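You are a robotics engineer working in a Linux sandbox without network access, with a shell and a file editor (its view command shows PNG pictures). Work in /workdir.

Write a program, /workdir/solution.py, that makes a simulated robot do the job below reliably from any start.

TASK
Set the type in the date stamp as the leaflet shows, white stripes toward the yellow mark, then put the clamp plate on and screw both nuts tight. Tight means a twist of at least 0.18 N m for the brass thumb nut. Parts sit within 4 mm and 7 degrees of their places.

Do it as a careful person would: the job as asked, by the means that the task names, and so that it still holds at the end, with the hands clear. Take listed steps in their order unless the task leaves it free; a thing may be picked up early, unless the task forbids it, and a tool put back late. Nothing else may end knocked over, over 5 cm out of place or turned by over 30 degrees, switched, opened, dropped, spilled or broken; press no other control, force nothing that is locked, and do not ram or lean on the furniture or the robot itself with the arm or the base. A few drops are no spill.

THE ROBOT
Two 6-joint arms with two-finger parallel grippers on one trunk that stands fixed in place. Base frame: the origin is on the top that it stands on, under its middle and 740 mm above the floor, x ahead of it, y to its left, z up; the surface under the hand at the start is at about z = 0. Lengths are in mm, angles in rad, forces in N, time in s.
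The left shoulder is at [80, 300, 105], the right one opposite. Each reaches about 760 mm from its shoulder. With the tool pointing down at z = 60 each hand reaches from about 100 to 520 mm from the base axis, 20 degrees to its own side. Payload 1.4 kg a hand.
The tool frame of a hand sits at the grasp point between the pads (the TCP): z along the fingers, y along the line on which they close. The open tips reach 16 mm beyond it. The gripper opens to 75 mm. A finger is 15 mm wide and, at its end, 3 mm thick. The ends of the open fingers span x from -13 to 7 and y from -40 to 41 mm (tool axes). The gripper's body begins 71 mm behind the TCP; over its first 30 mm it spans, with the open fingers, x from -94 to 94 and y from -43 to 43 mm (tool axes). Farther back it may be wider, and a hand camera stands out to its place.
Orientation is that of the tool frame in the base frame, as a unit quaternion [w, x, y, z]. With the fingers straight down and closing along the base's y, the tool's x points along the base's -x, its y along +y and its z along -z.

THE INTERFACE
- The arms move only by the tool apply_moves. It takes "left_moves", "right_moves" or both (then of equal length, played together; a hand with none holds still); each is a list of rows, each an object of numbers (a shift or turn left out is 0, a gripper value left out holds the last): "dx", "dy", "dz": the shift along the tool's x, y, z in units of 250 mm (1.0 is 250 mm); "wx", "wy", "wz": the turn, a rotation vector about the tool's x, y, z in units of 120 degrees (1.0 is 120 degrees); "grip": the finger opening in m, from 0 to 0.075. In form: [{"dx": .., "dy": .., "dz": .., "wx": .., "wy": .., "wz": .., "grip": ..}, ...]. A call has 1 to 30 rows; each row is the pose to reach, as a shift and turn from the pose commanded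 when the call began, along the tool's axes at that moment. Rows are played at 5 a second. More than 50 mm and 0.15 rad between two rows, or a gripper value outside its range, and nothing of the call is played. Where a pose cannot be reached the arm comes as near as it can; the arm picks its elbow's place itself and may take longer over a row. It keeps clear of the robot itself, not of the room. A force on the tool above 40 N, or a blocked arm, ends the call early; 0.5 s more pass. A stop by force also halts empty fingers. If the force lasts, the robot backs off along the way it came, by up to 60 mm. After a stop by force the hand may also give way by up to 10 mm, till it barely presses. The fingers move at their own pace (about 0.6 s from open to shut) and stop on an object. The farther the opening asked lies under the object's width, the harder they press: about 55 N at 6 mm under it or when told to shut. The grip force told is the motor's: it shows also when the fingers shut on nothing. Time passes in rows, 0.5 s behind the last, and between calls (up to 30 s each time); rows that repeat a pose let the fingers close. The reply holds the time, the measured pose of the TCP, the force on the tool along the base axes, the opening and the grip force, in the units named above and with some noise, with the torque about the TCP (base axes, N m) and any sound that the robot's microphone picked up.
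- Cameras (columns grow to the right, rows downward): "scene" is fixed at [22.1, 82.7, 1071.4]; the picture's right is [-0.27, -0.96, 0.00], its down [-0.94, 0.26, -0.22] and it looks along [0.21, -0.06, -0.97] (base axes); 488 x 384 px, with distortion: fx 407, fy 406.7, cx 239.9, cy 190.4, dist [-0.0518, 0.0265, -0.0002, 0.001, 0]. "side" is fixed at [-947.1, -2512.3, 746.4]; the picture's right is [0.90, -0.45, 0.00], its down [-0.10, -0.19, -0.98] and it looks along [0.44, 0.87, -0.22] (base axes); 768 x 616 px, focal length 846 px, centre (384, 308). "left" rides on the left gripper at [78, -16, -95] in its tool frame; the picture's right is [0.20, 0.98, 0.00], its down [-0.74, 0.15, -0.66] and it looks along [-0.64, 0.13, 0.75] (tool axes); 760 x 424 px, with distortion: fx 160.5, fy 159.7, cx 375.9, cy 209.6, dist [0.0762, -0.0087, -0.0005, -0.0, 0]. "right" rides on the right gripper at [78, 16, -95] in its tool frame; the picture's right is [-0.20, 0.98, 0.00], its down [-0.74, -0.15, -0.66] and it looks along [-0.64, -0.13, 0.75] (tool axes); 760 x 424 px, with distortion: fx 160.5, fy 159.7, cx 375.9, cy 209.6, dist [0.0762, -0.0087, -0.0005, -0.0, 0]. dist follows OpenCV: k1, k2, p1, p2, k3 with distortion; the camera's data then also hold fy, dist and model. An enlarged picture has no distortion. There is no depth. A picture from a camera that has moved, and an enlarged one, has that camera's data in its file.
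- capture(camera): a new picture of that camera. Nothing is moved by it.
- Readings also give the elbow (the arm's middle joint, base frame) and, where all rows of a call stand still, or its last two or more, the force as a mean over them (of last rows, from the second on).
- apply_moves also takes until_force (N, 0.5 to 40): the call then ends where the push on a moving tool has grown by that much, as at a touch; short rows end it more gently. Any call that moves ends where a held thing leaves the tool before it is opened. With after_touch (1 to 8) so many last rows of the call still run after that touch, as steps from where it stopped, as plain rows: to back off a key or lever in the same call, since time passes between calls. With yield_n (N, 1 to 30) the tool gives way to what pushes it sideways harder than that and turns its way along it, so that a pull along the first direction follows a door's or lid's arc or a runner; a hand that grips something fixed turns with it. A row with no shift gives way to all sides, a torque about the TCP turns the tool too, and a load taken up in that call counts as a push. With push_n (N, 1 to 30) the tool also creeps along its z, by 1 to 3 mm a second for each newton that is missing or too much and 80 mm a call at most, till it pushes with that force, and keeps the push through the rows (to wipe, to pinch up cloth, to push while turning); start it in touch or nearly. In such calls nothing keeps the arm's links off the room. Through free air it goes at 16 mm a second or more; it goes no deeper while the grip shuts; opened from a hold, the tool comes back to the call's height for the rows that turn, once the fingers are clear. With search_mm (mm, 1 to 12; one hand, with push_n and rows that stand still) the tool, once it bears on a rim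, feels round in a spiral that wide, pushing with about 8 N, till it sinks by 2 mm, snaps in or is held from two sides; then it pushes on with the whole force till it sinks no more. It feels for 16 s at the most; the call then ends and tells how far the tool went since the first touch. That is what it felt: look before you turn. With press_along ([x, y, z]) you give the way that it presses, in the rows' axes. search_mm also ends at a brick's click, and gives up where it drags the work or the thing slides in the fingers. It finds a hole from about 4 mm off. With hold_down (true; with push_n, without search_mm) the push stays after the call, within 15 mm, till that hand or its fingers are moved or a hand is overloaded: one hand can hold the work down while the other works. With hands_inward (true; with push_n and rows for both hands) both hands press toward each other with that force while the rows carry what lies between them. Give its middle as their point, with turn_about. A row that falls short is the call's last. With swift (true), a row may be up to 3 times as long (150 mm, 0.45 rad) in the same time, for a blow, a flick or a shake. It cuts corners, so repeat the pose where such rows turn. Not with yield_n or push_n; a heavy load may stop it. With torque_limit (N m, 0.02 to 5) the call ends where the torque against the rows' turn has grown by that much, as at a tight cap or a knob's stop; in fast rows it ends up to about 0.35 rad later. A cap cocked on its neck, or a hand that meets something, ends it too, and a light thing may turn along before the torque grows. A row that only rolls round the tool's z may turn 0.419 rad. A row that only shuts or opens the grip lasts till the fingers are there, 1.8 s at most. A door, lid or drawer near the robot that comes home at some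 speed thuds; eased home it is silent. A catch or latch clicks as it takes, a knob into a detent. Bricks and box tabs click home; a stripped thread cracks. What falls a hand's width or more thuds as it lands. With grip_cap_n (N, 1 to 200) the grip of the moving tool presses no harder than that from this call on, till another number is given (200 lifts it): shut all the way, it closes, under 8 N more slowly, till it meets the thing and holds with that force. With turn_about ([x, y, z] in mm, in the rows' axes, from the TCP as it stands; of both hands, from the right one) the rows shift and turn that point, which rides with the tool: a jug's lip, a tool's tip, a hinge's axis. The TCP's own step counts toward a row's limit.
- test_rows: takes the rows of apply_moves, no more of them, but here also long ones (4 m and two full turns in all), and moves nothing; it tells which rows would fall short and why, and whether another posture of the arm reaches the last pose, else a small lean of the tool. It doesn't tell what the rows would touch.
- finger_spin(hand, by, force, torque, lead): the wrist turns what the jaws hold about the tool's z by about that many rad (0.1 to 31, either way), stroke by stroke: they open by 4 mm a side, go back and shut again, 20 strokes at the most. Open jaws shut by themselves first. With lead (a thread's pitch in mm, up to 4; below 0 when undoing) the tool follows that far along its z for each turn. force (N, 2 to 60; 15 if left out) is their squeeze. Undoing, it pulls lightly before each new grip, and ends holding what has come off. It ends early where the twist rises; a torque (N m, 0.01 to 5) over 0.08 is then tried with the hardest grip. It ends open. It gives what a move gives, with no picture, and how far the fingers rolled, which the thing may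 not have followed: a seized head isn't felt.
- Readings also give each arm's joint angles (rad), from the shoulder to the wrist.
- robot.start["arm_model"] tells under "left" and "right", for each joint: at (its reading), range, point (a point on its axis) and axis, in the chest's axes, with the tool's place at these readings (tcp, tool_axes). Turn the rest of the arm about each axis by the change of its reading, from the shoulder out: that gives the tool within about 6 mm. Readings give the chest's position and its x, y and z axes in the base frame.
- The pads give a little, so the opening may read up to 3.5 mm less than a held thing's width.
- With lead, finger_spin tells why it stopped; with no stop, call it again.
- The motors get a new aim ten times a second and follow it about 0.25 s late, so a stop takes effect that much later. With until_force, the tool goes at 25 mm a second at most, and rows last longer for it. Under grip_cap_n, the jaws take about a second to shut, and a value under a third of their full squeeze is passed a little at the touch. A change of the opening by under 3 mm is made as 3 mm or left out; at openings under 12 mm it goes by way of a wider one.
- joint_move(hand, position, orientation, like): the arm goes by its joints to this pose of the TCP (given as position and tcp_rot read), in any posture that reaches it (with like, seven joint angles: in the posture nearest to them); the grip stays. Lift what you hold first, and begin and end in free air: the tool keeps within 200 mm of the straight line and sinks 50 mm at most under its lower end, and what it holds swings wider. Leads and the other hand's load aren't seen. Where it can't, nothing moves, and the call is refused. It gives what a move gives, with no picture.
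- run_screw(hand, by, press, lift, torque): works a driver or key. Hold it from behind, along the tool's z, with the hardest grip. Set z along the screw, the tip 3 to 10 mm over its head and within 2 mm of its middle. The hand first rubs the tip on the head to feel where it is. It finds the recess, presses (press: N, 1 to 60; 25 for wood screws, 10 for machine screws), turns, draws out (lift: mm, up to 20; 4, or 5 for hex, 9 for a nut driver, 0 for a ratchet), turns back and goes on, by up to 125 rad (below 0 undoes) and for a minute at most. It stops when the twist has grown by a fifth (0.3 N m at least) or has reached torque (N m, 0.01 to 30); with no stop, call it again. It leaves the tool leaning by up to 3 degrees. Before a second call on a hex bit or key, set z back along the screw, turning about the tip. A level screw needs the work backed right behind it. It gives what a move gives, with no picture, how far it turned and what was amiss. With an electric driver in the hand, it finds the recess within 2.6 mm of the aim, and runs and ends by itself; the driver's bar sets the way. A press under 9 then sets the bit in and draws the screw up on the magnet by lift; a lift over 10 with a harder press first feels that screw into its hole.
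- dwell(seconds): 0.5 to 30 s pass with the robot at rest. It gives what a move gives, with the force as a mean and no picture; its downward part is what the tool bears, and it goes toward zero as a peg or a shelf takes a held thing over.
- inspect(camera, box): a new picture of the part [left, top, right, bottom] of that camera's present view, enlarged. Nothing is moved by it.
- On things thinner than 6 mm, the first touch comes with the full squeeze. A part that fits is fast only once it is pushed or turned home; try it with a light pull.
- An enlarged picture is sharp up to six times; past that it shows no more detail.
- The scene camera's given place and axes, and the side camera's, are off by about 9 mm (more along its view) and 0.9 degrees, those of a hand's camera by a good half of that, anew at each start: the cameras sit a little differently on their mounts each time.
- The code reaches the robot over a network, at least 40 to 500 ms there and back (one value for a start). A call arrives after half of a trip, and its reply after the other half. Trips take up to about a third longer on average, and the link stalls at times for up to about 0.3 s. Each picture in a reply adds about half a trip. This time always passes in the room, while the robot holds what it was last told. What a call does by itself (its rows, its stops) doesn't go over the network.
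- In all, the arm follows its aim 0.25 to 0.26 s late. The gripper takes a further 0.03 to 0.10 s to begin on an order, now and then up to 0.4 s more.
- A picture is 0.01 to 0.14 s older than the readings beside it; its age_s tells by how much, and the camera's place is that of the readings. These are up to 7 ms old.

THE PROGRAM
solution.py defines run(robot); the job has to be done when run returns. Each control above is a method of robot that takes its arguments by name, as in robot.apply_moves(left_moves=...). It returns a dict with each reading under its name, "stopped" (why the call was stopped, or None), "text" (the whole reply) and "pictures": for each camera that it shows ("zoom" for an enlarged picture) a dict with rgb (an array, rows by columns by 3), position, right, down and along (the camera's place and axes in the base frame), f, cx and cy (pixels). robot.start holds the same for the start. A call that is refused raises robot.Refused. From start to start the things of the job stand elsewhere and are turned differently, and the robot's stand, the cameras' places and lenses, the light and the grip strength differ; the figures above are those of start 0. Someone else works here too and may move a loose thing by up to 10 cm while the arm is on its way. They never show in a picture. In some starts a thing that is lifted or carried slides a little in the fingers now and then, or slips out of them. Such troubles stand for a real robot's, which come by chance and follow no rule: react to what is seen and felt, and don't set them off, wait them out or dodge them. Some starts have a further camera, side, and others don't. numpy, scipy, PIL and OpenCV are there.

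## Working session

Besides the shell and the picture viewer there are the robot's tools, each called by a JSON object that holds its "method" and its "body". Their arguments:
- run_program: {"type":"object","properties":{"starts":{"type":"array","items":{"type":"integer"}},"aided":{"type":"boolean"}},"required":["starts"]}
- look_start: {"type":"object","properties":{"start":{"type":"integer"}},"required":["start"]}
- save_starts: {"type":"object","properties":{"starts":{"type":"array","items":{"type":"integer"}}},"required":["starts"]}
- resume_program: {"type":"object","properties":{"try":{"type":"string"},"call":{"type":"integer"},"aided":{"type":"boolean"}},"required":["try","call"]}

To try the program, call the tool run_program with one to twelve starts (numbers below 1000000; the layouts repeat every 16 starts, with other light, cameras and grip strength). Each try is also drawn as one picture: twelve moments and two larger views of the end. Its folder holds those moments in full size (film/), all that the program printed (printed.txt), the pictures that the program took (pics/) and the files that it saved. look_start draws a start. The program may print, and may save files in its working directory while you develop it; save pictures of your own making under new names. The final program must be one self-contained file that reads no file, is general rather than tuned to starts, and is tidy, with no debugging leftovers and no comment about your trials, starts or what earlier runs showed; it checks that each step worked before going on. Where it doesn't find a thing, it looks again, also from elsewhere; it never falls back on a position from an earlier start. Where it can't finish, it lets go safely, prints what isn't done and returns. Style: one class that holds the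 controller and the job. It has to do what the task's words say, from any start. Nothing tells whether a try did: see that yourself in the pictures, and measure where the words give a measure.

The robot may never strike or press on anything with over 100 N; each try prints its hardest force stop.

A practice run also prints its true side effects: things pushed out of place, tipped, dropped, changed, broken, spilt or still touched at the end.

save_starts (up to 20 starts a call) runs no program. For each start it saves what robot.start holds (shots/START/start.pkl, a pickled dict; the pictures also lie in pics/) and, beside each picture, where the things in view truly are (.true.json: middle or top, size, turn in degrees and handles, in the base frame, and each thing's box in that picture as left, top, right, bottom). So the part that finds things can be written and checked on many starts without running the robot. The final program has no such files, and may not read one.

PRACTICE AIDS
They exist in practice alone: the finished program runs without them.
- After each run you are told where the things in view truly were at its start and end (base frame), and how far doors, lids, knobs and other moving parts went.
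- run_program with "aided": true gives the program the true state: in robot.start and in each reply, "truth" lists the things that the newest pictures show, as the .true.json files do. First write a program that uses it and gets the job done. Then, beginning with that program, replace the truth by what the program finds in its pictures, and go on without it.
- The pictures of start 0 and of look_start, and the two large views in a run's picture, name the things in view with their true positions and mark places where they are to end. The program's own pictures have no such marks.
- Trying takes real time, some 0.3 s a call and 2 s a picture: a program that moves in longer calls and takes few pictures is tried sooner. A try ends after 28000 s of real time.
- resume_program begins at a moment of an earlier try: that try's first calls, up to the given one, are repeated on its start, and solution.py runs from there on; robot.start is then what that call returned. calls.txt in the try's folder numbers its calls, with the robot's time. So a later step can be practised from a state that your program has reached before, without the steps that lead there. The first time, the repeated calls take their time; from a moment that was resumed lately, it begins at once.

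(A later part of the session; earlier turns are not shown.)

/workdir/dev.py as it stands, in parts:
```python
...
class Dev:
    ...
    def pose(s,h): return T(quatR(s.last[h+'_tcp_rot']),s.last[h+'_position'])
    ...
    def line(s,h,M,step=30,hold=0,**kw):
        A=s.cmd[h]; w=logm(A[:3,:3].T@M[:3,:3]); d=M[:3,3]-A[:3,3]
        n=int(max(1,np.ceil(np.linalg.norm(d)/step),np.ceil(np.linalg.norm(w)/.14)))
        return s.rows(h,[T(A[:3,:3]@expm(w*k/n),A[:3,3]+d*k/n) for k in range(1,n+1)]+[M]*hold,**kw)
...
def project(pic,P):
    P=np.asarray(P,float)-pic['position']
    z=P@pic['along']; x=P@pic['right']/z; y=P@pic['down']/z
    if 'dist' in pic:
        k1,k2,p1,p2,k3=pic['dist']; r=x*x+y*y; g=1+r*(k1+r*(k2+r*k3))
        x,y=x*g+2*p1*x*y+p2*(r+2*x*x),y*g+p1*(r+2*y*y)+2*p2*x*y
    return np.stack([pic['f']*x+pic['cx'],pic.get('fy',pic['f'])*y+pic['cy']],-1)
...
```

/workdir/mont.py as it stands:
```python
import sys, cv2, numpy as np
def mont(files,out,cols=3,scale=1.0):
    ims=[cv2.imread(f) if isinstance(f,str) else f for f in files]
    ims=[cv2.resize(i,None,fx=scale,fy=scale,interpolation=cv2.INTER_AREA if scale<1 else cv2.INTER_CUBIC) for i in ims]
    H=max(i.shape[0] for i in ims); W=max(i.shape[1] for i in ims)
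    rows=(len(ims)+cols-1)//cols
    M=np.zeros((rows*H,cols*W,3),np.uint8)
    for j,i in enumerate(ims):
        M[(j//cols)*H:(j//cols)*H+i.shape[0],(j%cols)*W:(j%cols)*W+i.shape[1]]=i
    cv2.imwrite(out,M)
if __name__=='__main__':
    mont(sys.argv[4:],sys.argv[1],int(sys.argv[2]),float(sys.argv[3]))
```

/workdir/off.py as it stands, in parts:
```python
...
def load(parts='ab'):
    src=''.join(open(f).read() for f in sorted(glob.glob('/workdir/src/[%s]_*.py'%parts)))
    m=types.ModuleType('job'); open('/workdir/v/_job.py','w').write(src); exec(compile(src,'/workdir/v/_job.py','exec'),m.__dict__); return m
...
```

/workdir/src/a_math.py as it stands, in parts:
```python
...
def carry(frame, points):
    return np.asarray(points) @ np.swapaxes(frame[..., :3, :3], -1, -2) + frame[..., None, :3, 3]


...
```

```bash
        r=j.scan(v,J.slab_template(part.shape.high[2],w),5,np.radians(np.arange(0,180,4))); print(n[:5],np.array([x[0] for x in r[:3]]),err(r[0][1],tr[n],180),end=' ')
    print([len(j.blobs(v,c)) for c in('red','blue','brass')],'%.1fs'%(time.time()-t0))
E
python3 t1.py
```

```text
0 leaf 0.49 [ 7 15 -1] 0.2s clamp [0.91 0.54 0.54] [ 3 -7  1] type  [0.99 0.61 0.59] [-3 -7 -2] [3, 1, 2] 0.8s
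1 leaf 0.75 [ 11 -10   0] 0.2s clamp [1.   0.6  0.59] [ 3  0 -1] type  [1.   0.6  0.54] [ 1 -6  0] [3, 4, 2] 0.8s
2 leaf 0.66 [12 13  1] 0.2s clamp [0.94 0.68 0.67] [ 0  0 -1] type  [0.89 0.52 0.51] [-12  -4  -3] [4, 3, 2] 0.7s
3 leaf 0.47 [-434  809  179] 0.2s clamp [0.99 0.6  0.57] [-5 -2  1] type  [0.9  0.67 0.51] [ 3 -7  1] [4, 2, 2] 0.7s
4 leaf 0.69 [-6 -9 -1] 0.2s clamp [0.72 0.62 0.61] [ 223 -242    3] type  [0.52 0.52 0.51] [ 175 -315    1] [4, 0, 2] 0.7s
5 leaf 0.72 [ 11 -10   0] 0.2s clamp [0.98 0.59 0.54] [ 3 -4  0] type  [0.99 0.6  0.6 ] [ 0  1 -1] [4, 2, 2] 0.8s
6 leaf 0.66 [-9 -1  0] 0.1s clamp [0.93 0.55 0.48] [0 3 2] type  [1.   0.63 0.51] [-8 -3 -1] [4, 4, 2] 0.6s
7 leaf 0.51 [258 792 177] 0.2s clamp [0.96 0.57 0.56] [ 6 -2 -1] type  [0.98 0.59 0.59] [ 2 -3 -2] [3, 2, 2] 0.7s
8 leaf 0.68 [-1 -4 -3] 0.2s clamp [0.61 0.53 0.46] [-1 -7 -2] type  [0.62 0.5  0.47] [-477  -40   42] [4, 4, 2] 0.7s
9 leaf 0.67 [9 6 0] 0.2s clamp [0.97 0.55 0.54] [ 3 -1 -1] type  [0.97 0.61 0.56] [-4  5  1] [2, 4, 2] 0.7s
10 leaf 0.59 [ 4 10  0] 0.1s clamp [0.98 0.67 0.66] [ 2  3 -1] type  [0.82 0.58 0.43] [-4 -1  2] [4, 3, 1] 0.6s
11 leaf 0.58 [11  0  0] 0.2s clamp [0.73 0.53 0.51] [ 3 -5  1] type  [0.94 0.58 0.56] [ 1 -5  3] [3, 1, 2] 0.7s
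12 leaf 0.60 [ 11 -10   3] 0.2s clamp [0.97 0.6  0.59] [4 3 2] type  [1.   0.61 0.55] [-1 -6  0] [4, 3, 1] 0.6s
13 leaf 0.69 [ 0 -4  0] 0.2s clamp [0.84 0.47 0.44] [-1 -4  1] type  [0.7  0.49 0.48] [ -3 -11  -5] [2, 0, 2] 0.8s
14 leaf 0.76 [ 4 -5  1] 0.2s clamp [0.92 0.52 0.48] [ 8 -3 -3] type  [0.66 0.52 0.47] [11 -6 -1] [3, 2, 1] 0.7s
15 leaf 0.67 [10  7  1] 0.2s clamp [0.96 0.59 0.54] [-4  1 -1] type  [0.5  0.5  0.49] [ 396 -321  -71] [2, 1, 2] 0.7s
```

```bash
cd /workdir && cat > t2.py <<'E'
from off import *
from mont import mont
J=load()
cal=pickle.load(open('v/cal.pkl','rb')); ims=[]
from dev import project
for i in (1,2,5,6,9,10,14,3,7):
    pic,tr=cal[i]; t=[t for t in tr if 'leaflet' in t['name']][0]; O=J.pose(t['centre'][:2]+[0],np.radians(t['yaw'])*J.Z)
    x,z=np.meshgrid(np.arange(-230,230,1.),np.arange(280,-10,-1.)); P=J.carry(O,np.stack([x,-96+.59*z,z],-1).reshape(-1,3))
    u=project(pic,P).reshape(*x.shape,2).astype(np.float32); im=cv2.remap(pic['rgb'][...,::-1].copy(),u,None,cv2.INTER_LINEAR)
    for a in range(-200,201,50): cv2.line(im,(a+230,0),(a+230,290),(0,0,255) if a==0 else (0,200,0),1)
    for a in range(0,251,50): cv2.line(im,(0,280-a),(460,280-a),(0,200,0),1)
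    ims.append(im)
mont(ims,'v/a.png',3,1.1)
E
python3 t2.py
```

```text
(no output)
```

View /workdir/v/a.png

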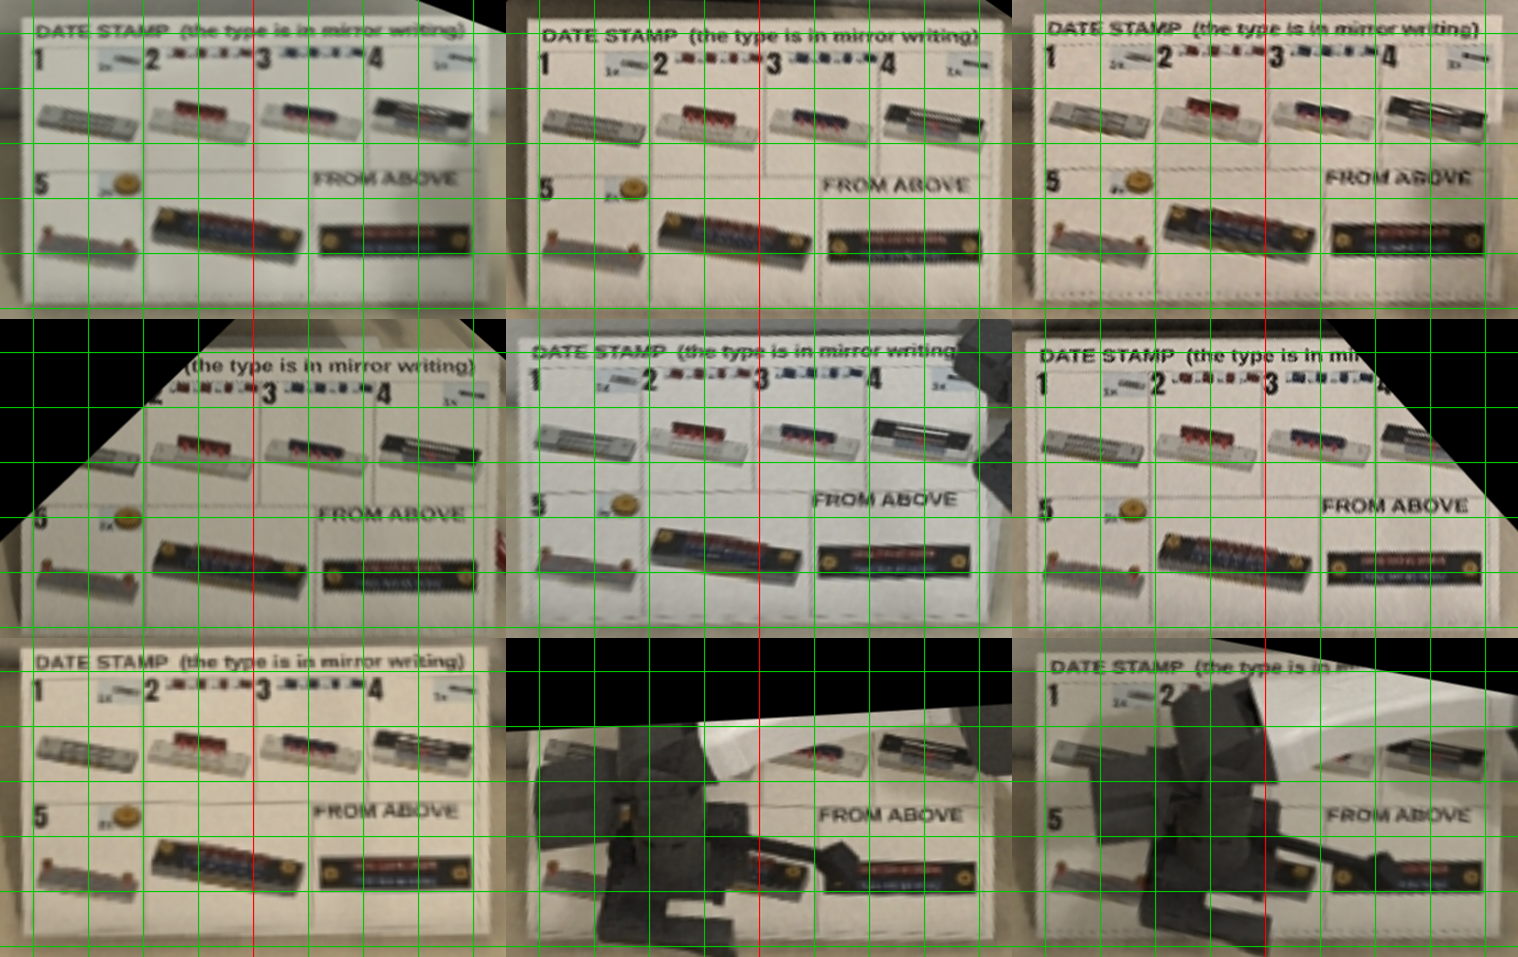

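```bash
cd /workdir; ls; cat src/a_math.py
```

```text
__pycache__
dev.py
ev.py
kin1.py
m1.py
m2.py
m3.py
mont.py
off.py
pics
runs
shots
solution.py
src
start0
t1.py
t2.py
tips.py
v
"""Set the type in the date stamp, put the clamp plate on and screw both nuts tight.

One Kalman filter holds the poses of the parts together with the errors of the cameras and of the
joint readings; it is fed by fitting the parts' outlines to enlarged pictures.  A small planner
chooses hand and grasp, and sets a part down to take it anew where no single grasp will do.
Lengths are in mm, angles in rad, and poses are 4 x 4 matrices.
"""
import itertools
from types import SimpleNamespace as Record

import cv2
import numpy as np
from numpy.linalg import inv, norm
from scipy.spatial import ConvexHull
from scipy.spatial.transform import Rotation

X, Y, Z = np.eye(3)
SAME = np.eye(4)


# ---------------------------------------------------------------------------------- geometry

def pose(shift=(0, 0, 0), turn=(0, 0, 0)):
    result = np.eye(4)
    result[:3, :3] = cv2.Rodrigues(np.array(turn, float))[0]
    result[:3, 3] = shift
    return result


def moved(frame, step):
    """The frame after a step (shift, rotation vector) along its own axes."""
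    return frame @ pose(step[:3], step[3:])


def between(first, second):
    """The step that takes one frame to another."""
    change = inv(first) @ second
    return np.r_[change[:3, 3], Rotation.from_matrix(change[:3, :3]).as_rotvec()]


def adjoint(local):
    """The matrix that turns a small step of a frame into that of a frame riding on it."""
    result = np.kron(np.eye(2), local[:3, :3].T)
    result[:3, 3:] = local[:3, :3].T @ np.cross(local[:3, 3], np.eye(3))
    return result


def carry(frame, points):
    return np.asarray(points) @ np.swapaxes(frame[..., :3, :3], -1, -2) + frame[..., None, :3, 3]


def unit(vectors):
    return vectors / norm(vectors, axis=-1, keepdims=True)


def spins(count):
    return np.array([pose(turn=2 * np.pi * k / count * Z) for k in range(count)])


def box(xs, ys, zs):
    return np.array(list(itertools.product(xs, ys, zs)), float)


def ring(radius, height, count=24):
    return carry(spins(count), [[radius, 0, height]])[:, 0]


def solid(points):
    """The planes (outward normal, offset) that bound the convex hull of the points."""
    return np.unique(ConvexHull(points).equations.round(5), axis=0)


def entry(planes, eye, points, margin=0.0):
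    """Where rays from the eye enter a solid: 1 at the points, infinite where they miss it."""
    gap = margin - planes @ np.r_[eye, 1]
    rate = (points - eye) @ planes[:, :3].T + 1e-9
    first = np.where(rate < 0, gap / rate, 0).max(-1)
    last = np.where(rate > 0, gap / rate, np.inf).min(-1)
    return np.where(first < last, first, np.inf)


# --------------------------------------------------------------------------------- the robot

UPPER_ARM, FOREARM, WRIST, HAND, OFFSET = 264.0, (245.0, 0.0, 60.0), 73.95, 166.3, 44.0
LINKS = [((0, 0, 0), Z), ((20, 0, 0), Y), ((0, 0, UPPER_ARM), Y), (FOREARM, Y),
         ((WRIST, 0, 0), Z), ((0, 0, 0), X)]
FLANGE = pose((HAND, 0, -OFFSET), np.pi / 2 * Y)
DOWN = pose(turn=np.pi * Y)
JOINT_ZERO = np.array([0, 0, np.pi / 2, 0, np.pi / 2, 0])
JOINT_SIGNS = {"left": (-1, 1, 1, 1, 1, -1), "right": (1, 1, 1, 1, -1, 1)}
# First guess of reading minus command for falling and for rising joints; refined as the arm moves.
JOINT_LAG = 1e-3 * np.array([[5, 15, 5, 7, 7, 7], [-5, -7, -12, -4, -7, -7]])
# A finger's cross sections: z, least and greatest x, thickness.
FINGER = [(16, -5.5, 4.5, 1.8), (12.5, -8.5, 7, 2.3), (-9, -25, 8, 5.8), (-50, -58, 10, 21),
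          (-71, -90, 10, 21)]


def arm_frames(base, joints):
    """The frames of the six joints and of the tool, for one posture or many."""
    joints = np.asarray(joints)
    frames = [base]
    for k, (offset, axis) in enumerate(LINKS):
        angle = joints[..., k, None, None]
        cross = np.pad(np.cross(np.eye(3), axis), (0, 1))
        frames.append(frames[-1] @ (pose(offset) + np.sin(angle) * cross
                                    + (1 - np.cos(angle)) * (cross @ cross)))
    return frames[1:] + [frames[-1] @ FLANGE]


def arm_joints(base, tool):
    """The elbow-up posture for one tool pose or many; NaN beyond the arm's length."""
    along, across = tool[..., :3, 2], tool[..., :3, 0]
    centre = tool[..., :3, 3] - HAND * along - OFFSET * across - base[:3, 3]
    swing = np.arctan2(centre[..., 1], centre[..., 0])
    ahead = np.stack([np.cos(swing), np.sin(swing), 0 * swing], -1)
    aside = np.cross(Z, ahead)
    bend = np.arcsin(np.clip((along * aside).sum(-1), -1, 1))
    pitch = np.arctan2(-along[..., 2], (along * ahead).sum(-1))
    out = norm(centre[..., :2], axis=-1) - LINKS[1][0][0] - WRIST * np.cos(pitch)
    up = centre[..., 2] + WRIST * np.sin(pitch)
    span = np.hypot(out, up)
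    cosine = (UPPER_ARM ** 2 + span ** 2 - norm(FOREARM) ** 2) / (2 * UPPER_ARM * span)
    shoulder = np.arctan2(out, up) - np.arccos(np.where(abs(cosine) < 1, cosine, np.nan))
    forearm = np.arctan2(FOREARM[2], FOREARM[0]) - np.arctan2(
        up - UPPER_ARM * np.cos(shoulder), out - UPPER_ARM * np.sin(shoulder))
    below = -np.sin(pitch)[..., None] * ahead - np.cos(pitch)[..., None] * Z
    roll = np.arctan2((across * np.cross(along, below)).sum(-1), (across * below).sum(-1))
    return np.stack([swing, shoulder, forearm - shoulder, pitch - forearm, bend, roll], -1)


def finger_points(sections, side, gap):
    return np.vstack([box((back, front), side * (gap / 2 + np.array([0, thick])), [z])
                      for z, back, front, thick in sections])


def hand_spheres(side, gap):
    """Spheres (x, y, z, radius) in the tool frame that cover fingers, gripper and camera."""
    finger = [(3.5, 14.5, 1.5), (-4.5, 14.5, 1.5), (4.5, 7, 3), (-3, 7, 3), (-10, 7, 3),
              (4, -4, 4.5), (-6, -4, 4.5), (-17, -4, 4.5), (2, -19, 8), (-12, -19, 8),
              (-26, -19, 8), (0, -38, 12), (-20, -38, 12), (-40, -38, 12), (-4, -58, 14),
              (-34, -58, 14), (-64, -60, 14)]
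    spheres = [(x, s * (gap / 2 + 0.8 * r), z, r) for s in (-1, 1) for x, z, r in finger]
    spheres += [(x, y, -90, 23) for x in (-74, -44, -12) for y in (-24, 24)]
    spheres += [(-OFFSET, 0, -128, 40), (10, -8 * side, -132, 16), (45, -12 * side, -118, 16),
                (80, -16 * side, -97, 20)]
    return np.array(spheres)


# --------------------------------------------------------------------------------- the parts

SLOT_FLOOR, HOLDER_TOP, STUD_TOP, STUD_X, SLOT_Y = 20.0, 30.0, 47.0, 103.0, 15.0
BLOCK_HEIGHT, PLATE_THICKNESS, NUT_HEIGHT = 33.0, 7.0, 14.0
# The leaflet's steps: the red row away from the yellow mark, then the blue one, each from the
# left as seen from the mark.
ROWS = {"red": SLOT_Y, "blue": -SLOT_Y}
BLOCK_LENGTHS = {"year": 36, "month": 28, "day": 19, "word": 46}
# For each kind of edge: the mix of red, green and blue that drops across it from inside to
# outside, and how large a drop is a clear one, as a share of the picture's brightness.
EDGE_KINDS = {"red": ((1, -1.15, 0), 0.15), "blue": ((-1, 0, 1), 0.15),
              "brass": ((0.5, 0.5, -1.25), 0.15), "dark": ((-0.33, -0.33, -0.33), 0.25),
              "hollow": ((-0.33, -0.33, -0.33), 0.07), "rim": ((0.33, 0.33, 0.33), 0.1)}


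def tints(rgb, level):
    """For each colour of the parts, where the pixels have it."""
    red, green, blue = np.moveaxis(np.log(rgb + 8), -1, 0)
    return {"red": (red - green > 0.45) & (green - blue < 0.45), "blue": blue - red > 0.25,
            "brass": (green - blue > 0.7) & (red - green < 0.7),
            "dark": rgb.mean(-1) < 0.65 * level}


def hull_edges(points, kind):
    """Edges of a convex body; each is in outline where just one of its faces is seen."""
    hull = ConvexHull(points)
    faces = hull.equations
    return [(*points[np.delete(hull.simplices[i], k)], faces[i], faces[j],
             faces[i, :3] + faces[j, :3], kind)
            for i, others in enumerate(hull.neighbors) for k, j in enumerate(others)
            if i < j and faces[i, :3] @ faces[j, :3] < 0.999]


def flat_edges(corners, kind):
    """Edges of a polygon that lies in a top face."""
    top, never = np.r_[Z, -corners[0, 2]], np.array([0, 0, 0, -1])
    return [(a, b, top, never, (a + b) / 2 - corners.mean(0), kind)
            for a, b in zip(corners, np.roll(corners, 1, 0))]


def make_shape(colour, bodies, edges, spacing, rounding=0.0):
    """A union of convex bodies with points along its edges."""
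    samples = []
    for a, b, *rest in edges:
        count = max(1, round(norm(b - a) / spacing))
        samples += [(a + (b - a) * (k + 0.5) / count, (b - a) / count, *rest) for k in range(count)]
    point, stride, face, other_face, outward, kind = map(np.array, zip(*samples))
    corners = np.vstack(bodies)
    low, high = corners.min(0) - rounding, corners.max(0) + rounding
    return Record(colour=colour, corners=corners, rounding=rounding, low=low, high=high,
                  centre=(low + high) / 2, radius=norm(high - low) / 2,
                  solids=[solid(body) - [0, 0, 0, rounding] for body in bodies],
                  bounds=solid(corners) - [0, 0, 0, rounding], point=point, stride=stride,
                  face=face, other_face=other_face, outward=outward, kind=kind,
                  grasps=[], rests=[SAME], twins=SAME[None], mark=None)


def make_grasps(closing, width, point, pinch, leans):
    """Grasps that put the tool's point `pinch` on `point`, leaning about the closing line."""
    return [Record(tool=pose(point, turn * Z) @ pose(turn=np.radians(lean) * Y) @ DOWN
                   @ pose(-np.array(pinch)), width=width)
            for turn in closing for lean in leans]


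def block_shape(colour, length):
    inner = np.array([-1, 1]) * (length / 2 - 0.8)
    bodies = [box(inner, (-8.2, 8.2), (0.8, 9.2)), box(inner, (-6.2, 6.2), (0.8, BLOCK_HEIGHT - 0.8))]
    shape = make_shape(colour, bodies, [e for b in bodies for e in hull_edges(b, colour)], 1.6, 0.8)
    leans = (0, -12, 12, 24, 34, 42, 48, -24, -42, 66, -66, 132, -132, 156, -156, 180)
    shape.grasps = (make_grasps((0, np.pi), 14, (0, 0, 23), (-2.5, 0, 8), leans)
                    + make_grasps((np.pi / 2, -np.pi / 2), length, (0, 0, 17), (0, 0, 13), leans))
    lying = [(1.66 * X), (-1.66 * X), (np.pi / 2 * Y), (-np.pi / 2 * Y), (np.pi * X)]
    for turn in lying:
        points = carry(pose(turn=turn), shape.corners)
        shape.rests.append(pose((*-points.mean(0)[:2], 0.8 - points[:, 2].min()), turn))
    shape.mark = Record(y=7.1, half=0.3 * length, z=23.5, plain=(16, 29), height=2.5, mix=(0, 1, 0))
    return shape


def nut_shape():
    body = np.vstack([ring(12.8, 0), ring(12.8, NUT_HEIGHT)])
    edges = hull_edges(body, "brass") + flat_edges(ring(3.3, NUT_HEIGHT, 12), "hollow")
    shape = make_shape("brass", [body], edges, 2)
    shape.grasps = make_grasps([0], 26, (0, 0, 7), (0, 0, 12), (0, -12, 12, 24, 34, 42, 48, -24, -42))
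    shape.rests.append(pose((0, 0, 12.8), np.pi / 2 * Y) @ pose(-7 * Z))
    shape.twins = spins(24)
    return shape


def plate_shape():
    spans = [((-122, -66), (-29, 29)), ((66, 122), (-29, 29)), ((-122, 122), (-29, -22.75)),
             ((-122, 122), (22.75, 29)), ((-122, 122), (-7.25, 7.25))]
    bodies = [box(xs, ys, (0, PLATE_THICKNESS)) for xs, ys in spans]
    shape = make_shape("dark", bodies, [e for b in bodies for e in hull_edges(b, "dark")], 3.5)
    shape.grasps = make_grasps([0], 58, (0, 0, 1.5), (0, 0, 16), (0, -10, 10, 20, -20, 30))
    shape.twins = spins(2)
    return shape


def holder_shape():
    def rectangle(xs, ys):
        return box(xs, ys, [HOLDER_TOP])[[0, 1, 3, 2]]
    edges = flat_edges(rectangle((-122, 122), (-31, 31)), "rim")
    for y in ROWS.values():
        edges += flat_edges(rectangle((-66, 66), (y - 9.8, y + 9.8)), "hollow")
    shape = make_shape("grey", [box((-122, 122), (-31, 31), (0, HOLDER_TOP))], edges, 3)
    shape.grasps = make_grasps((0, np.pi), 62, (0, 0, 8), (-3, 0, 16), (0, -12, 12, 24))
    shape.mark = Record(y=31.3, half=45, z=18, plain=(4,), height=8, mix=(0, 1, -1))
    return shape


def fingertip_shape(gap):
    bodies = [finger_points(FINGER[:3], side, gap) for side in (-1, 1)]
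    edges = [e for b in bodies for e in hull_edges(b, "dark") if max(e[0][2], e[1][2]) > 0]
    return make_shape("dark", bodies, edges, 0.8)


def lattice(xs, ys, z, weights):
    """Template points for a search: x, y, z and the weights of greyness and of darkness."""
    return [(x, y, z, *weights) for x in xs for y in ys]


def slab_template(z, weights):
    xs = np.linspace(-112, 112, 9)
    against = -0.9 * np.array(weights)
    return np.array(lattice(xs, (-24, 0, 24), z, weights) + lattice(xs, (-42, 42), z, against)
                    + lattice((-134, 134), np.linspace(-24, 24, 5), z, against))


def leaflet_template():
    """A pale sheet that slopes up from the table, with dark pictures along its lower part."""
    xs = np.linspace(-190, 190, 11)
    points = lattice(xs, [-112], 0, (-2, 0)) + lattice((-232, 232), (-95, -70), 0, (-2, 0))
    for z, pictures in ((14, ()), (52, (2, 30, 115, 145, 175)), (90, ()), (150, ()), (205, ())):
        y = [-96 + 0.59 * z]
        points += lattice(xs, y, z, (0.7, -0.5 * (z in (14, 90)))) + lattice(pictures, y, z, (0, 2))
    return np.array(points)


LEAFLET = np.vstack([box((-210, 210), (-97, 97), [0]), box((-210, 210), (55, 70), [266])])
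POLE_FOOT = np.vstack([ring(50, 0, 12), ring(50, 90, 12)])
POLE = np.vstack([ring(32, 90, 8), ring(26, 750, 8) - 80 * X])
```

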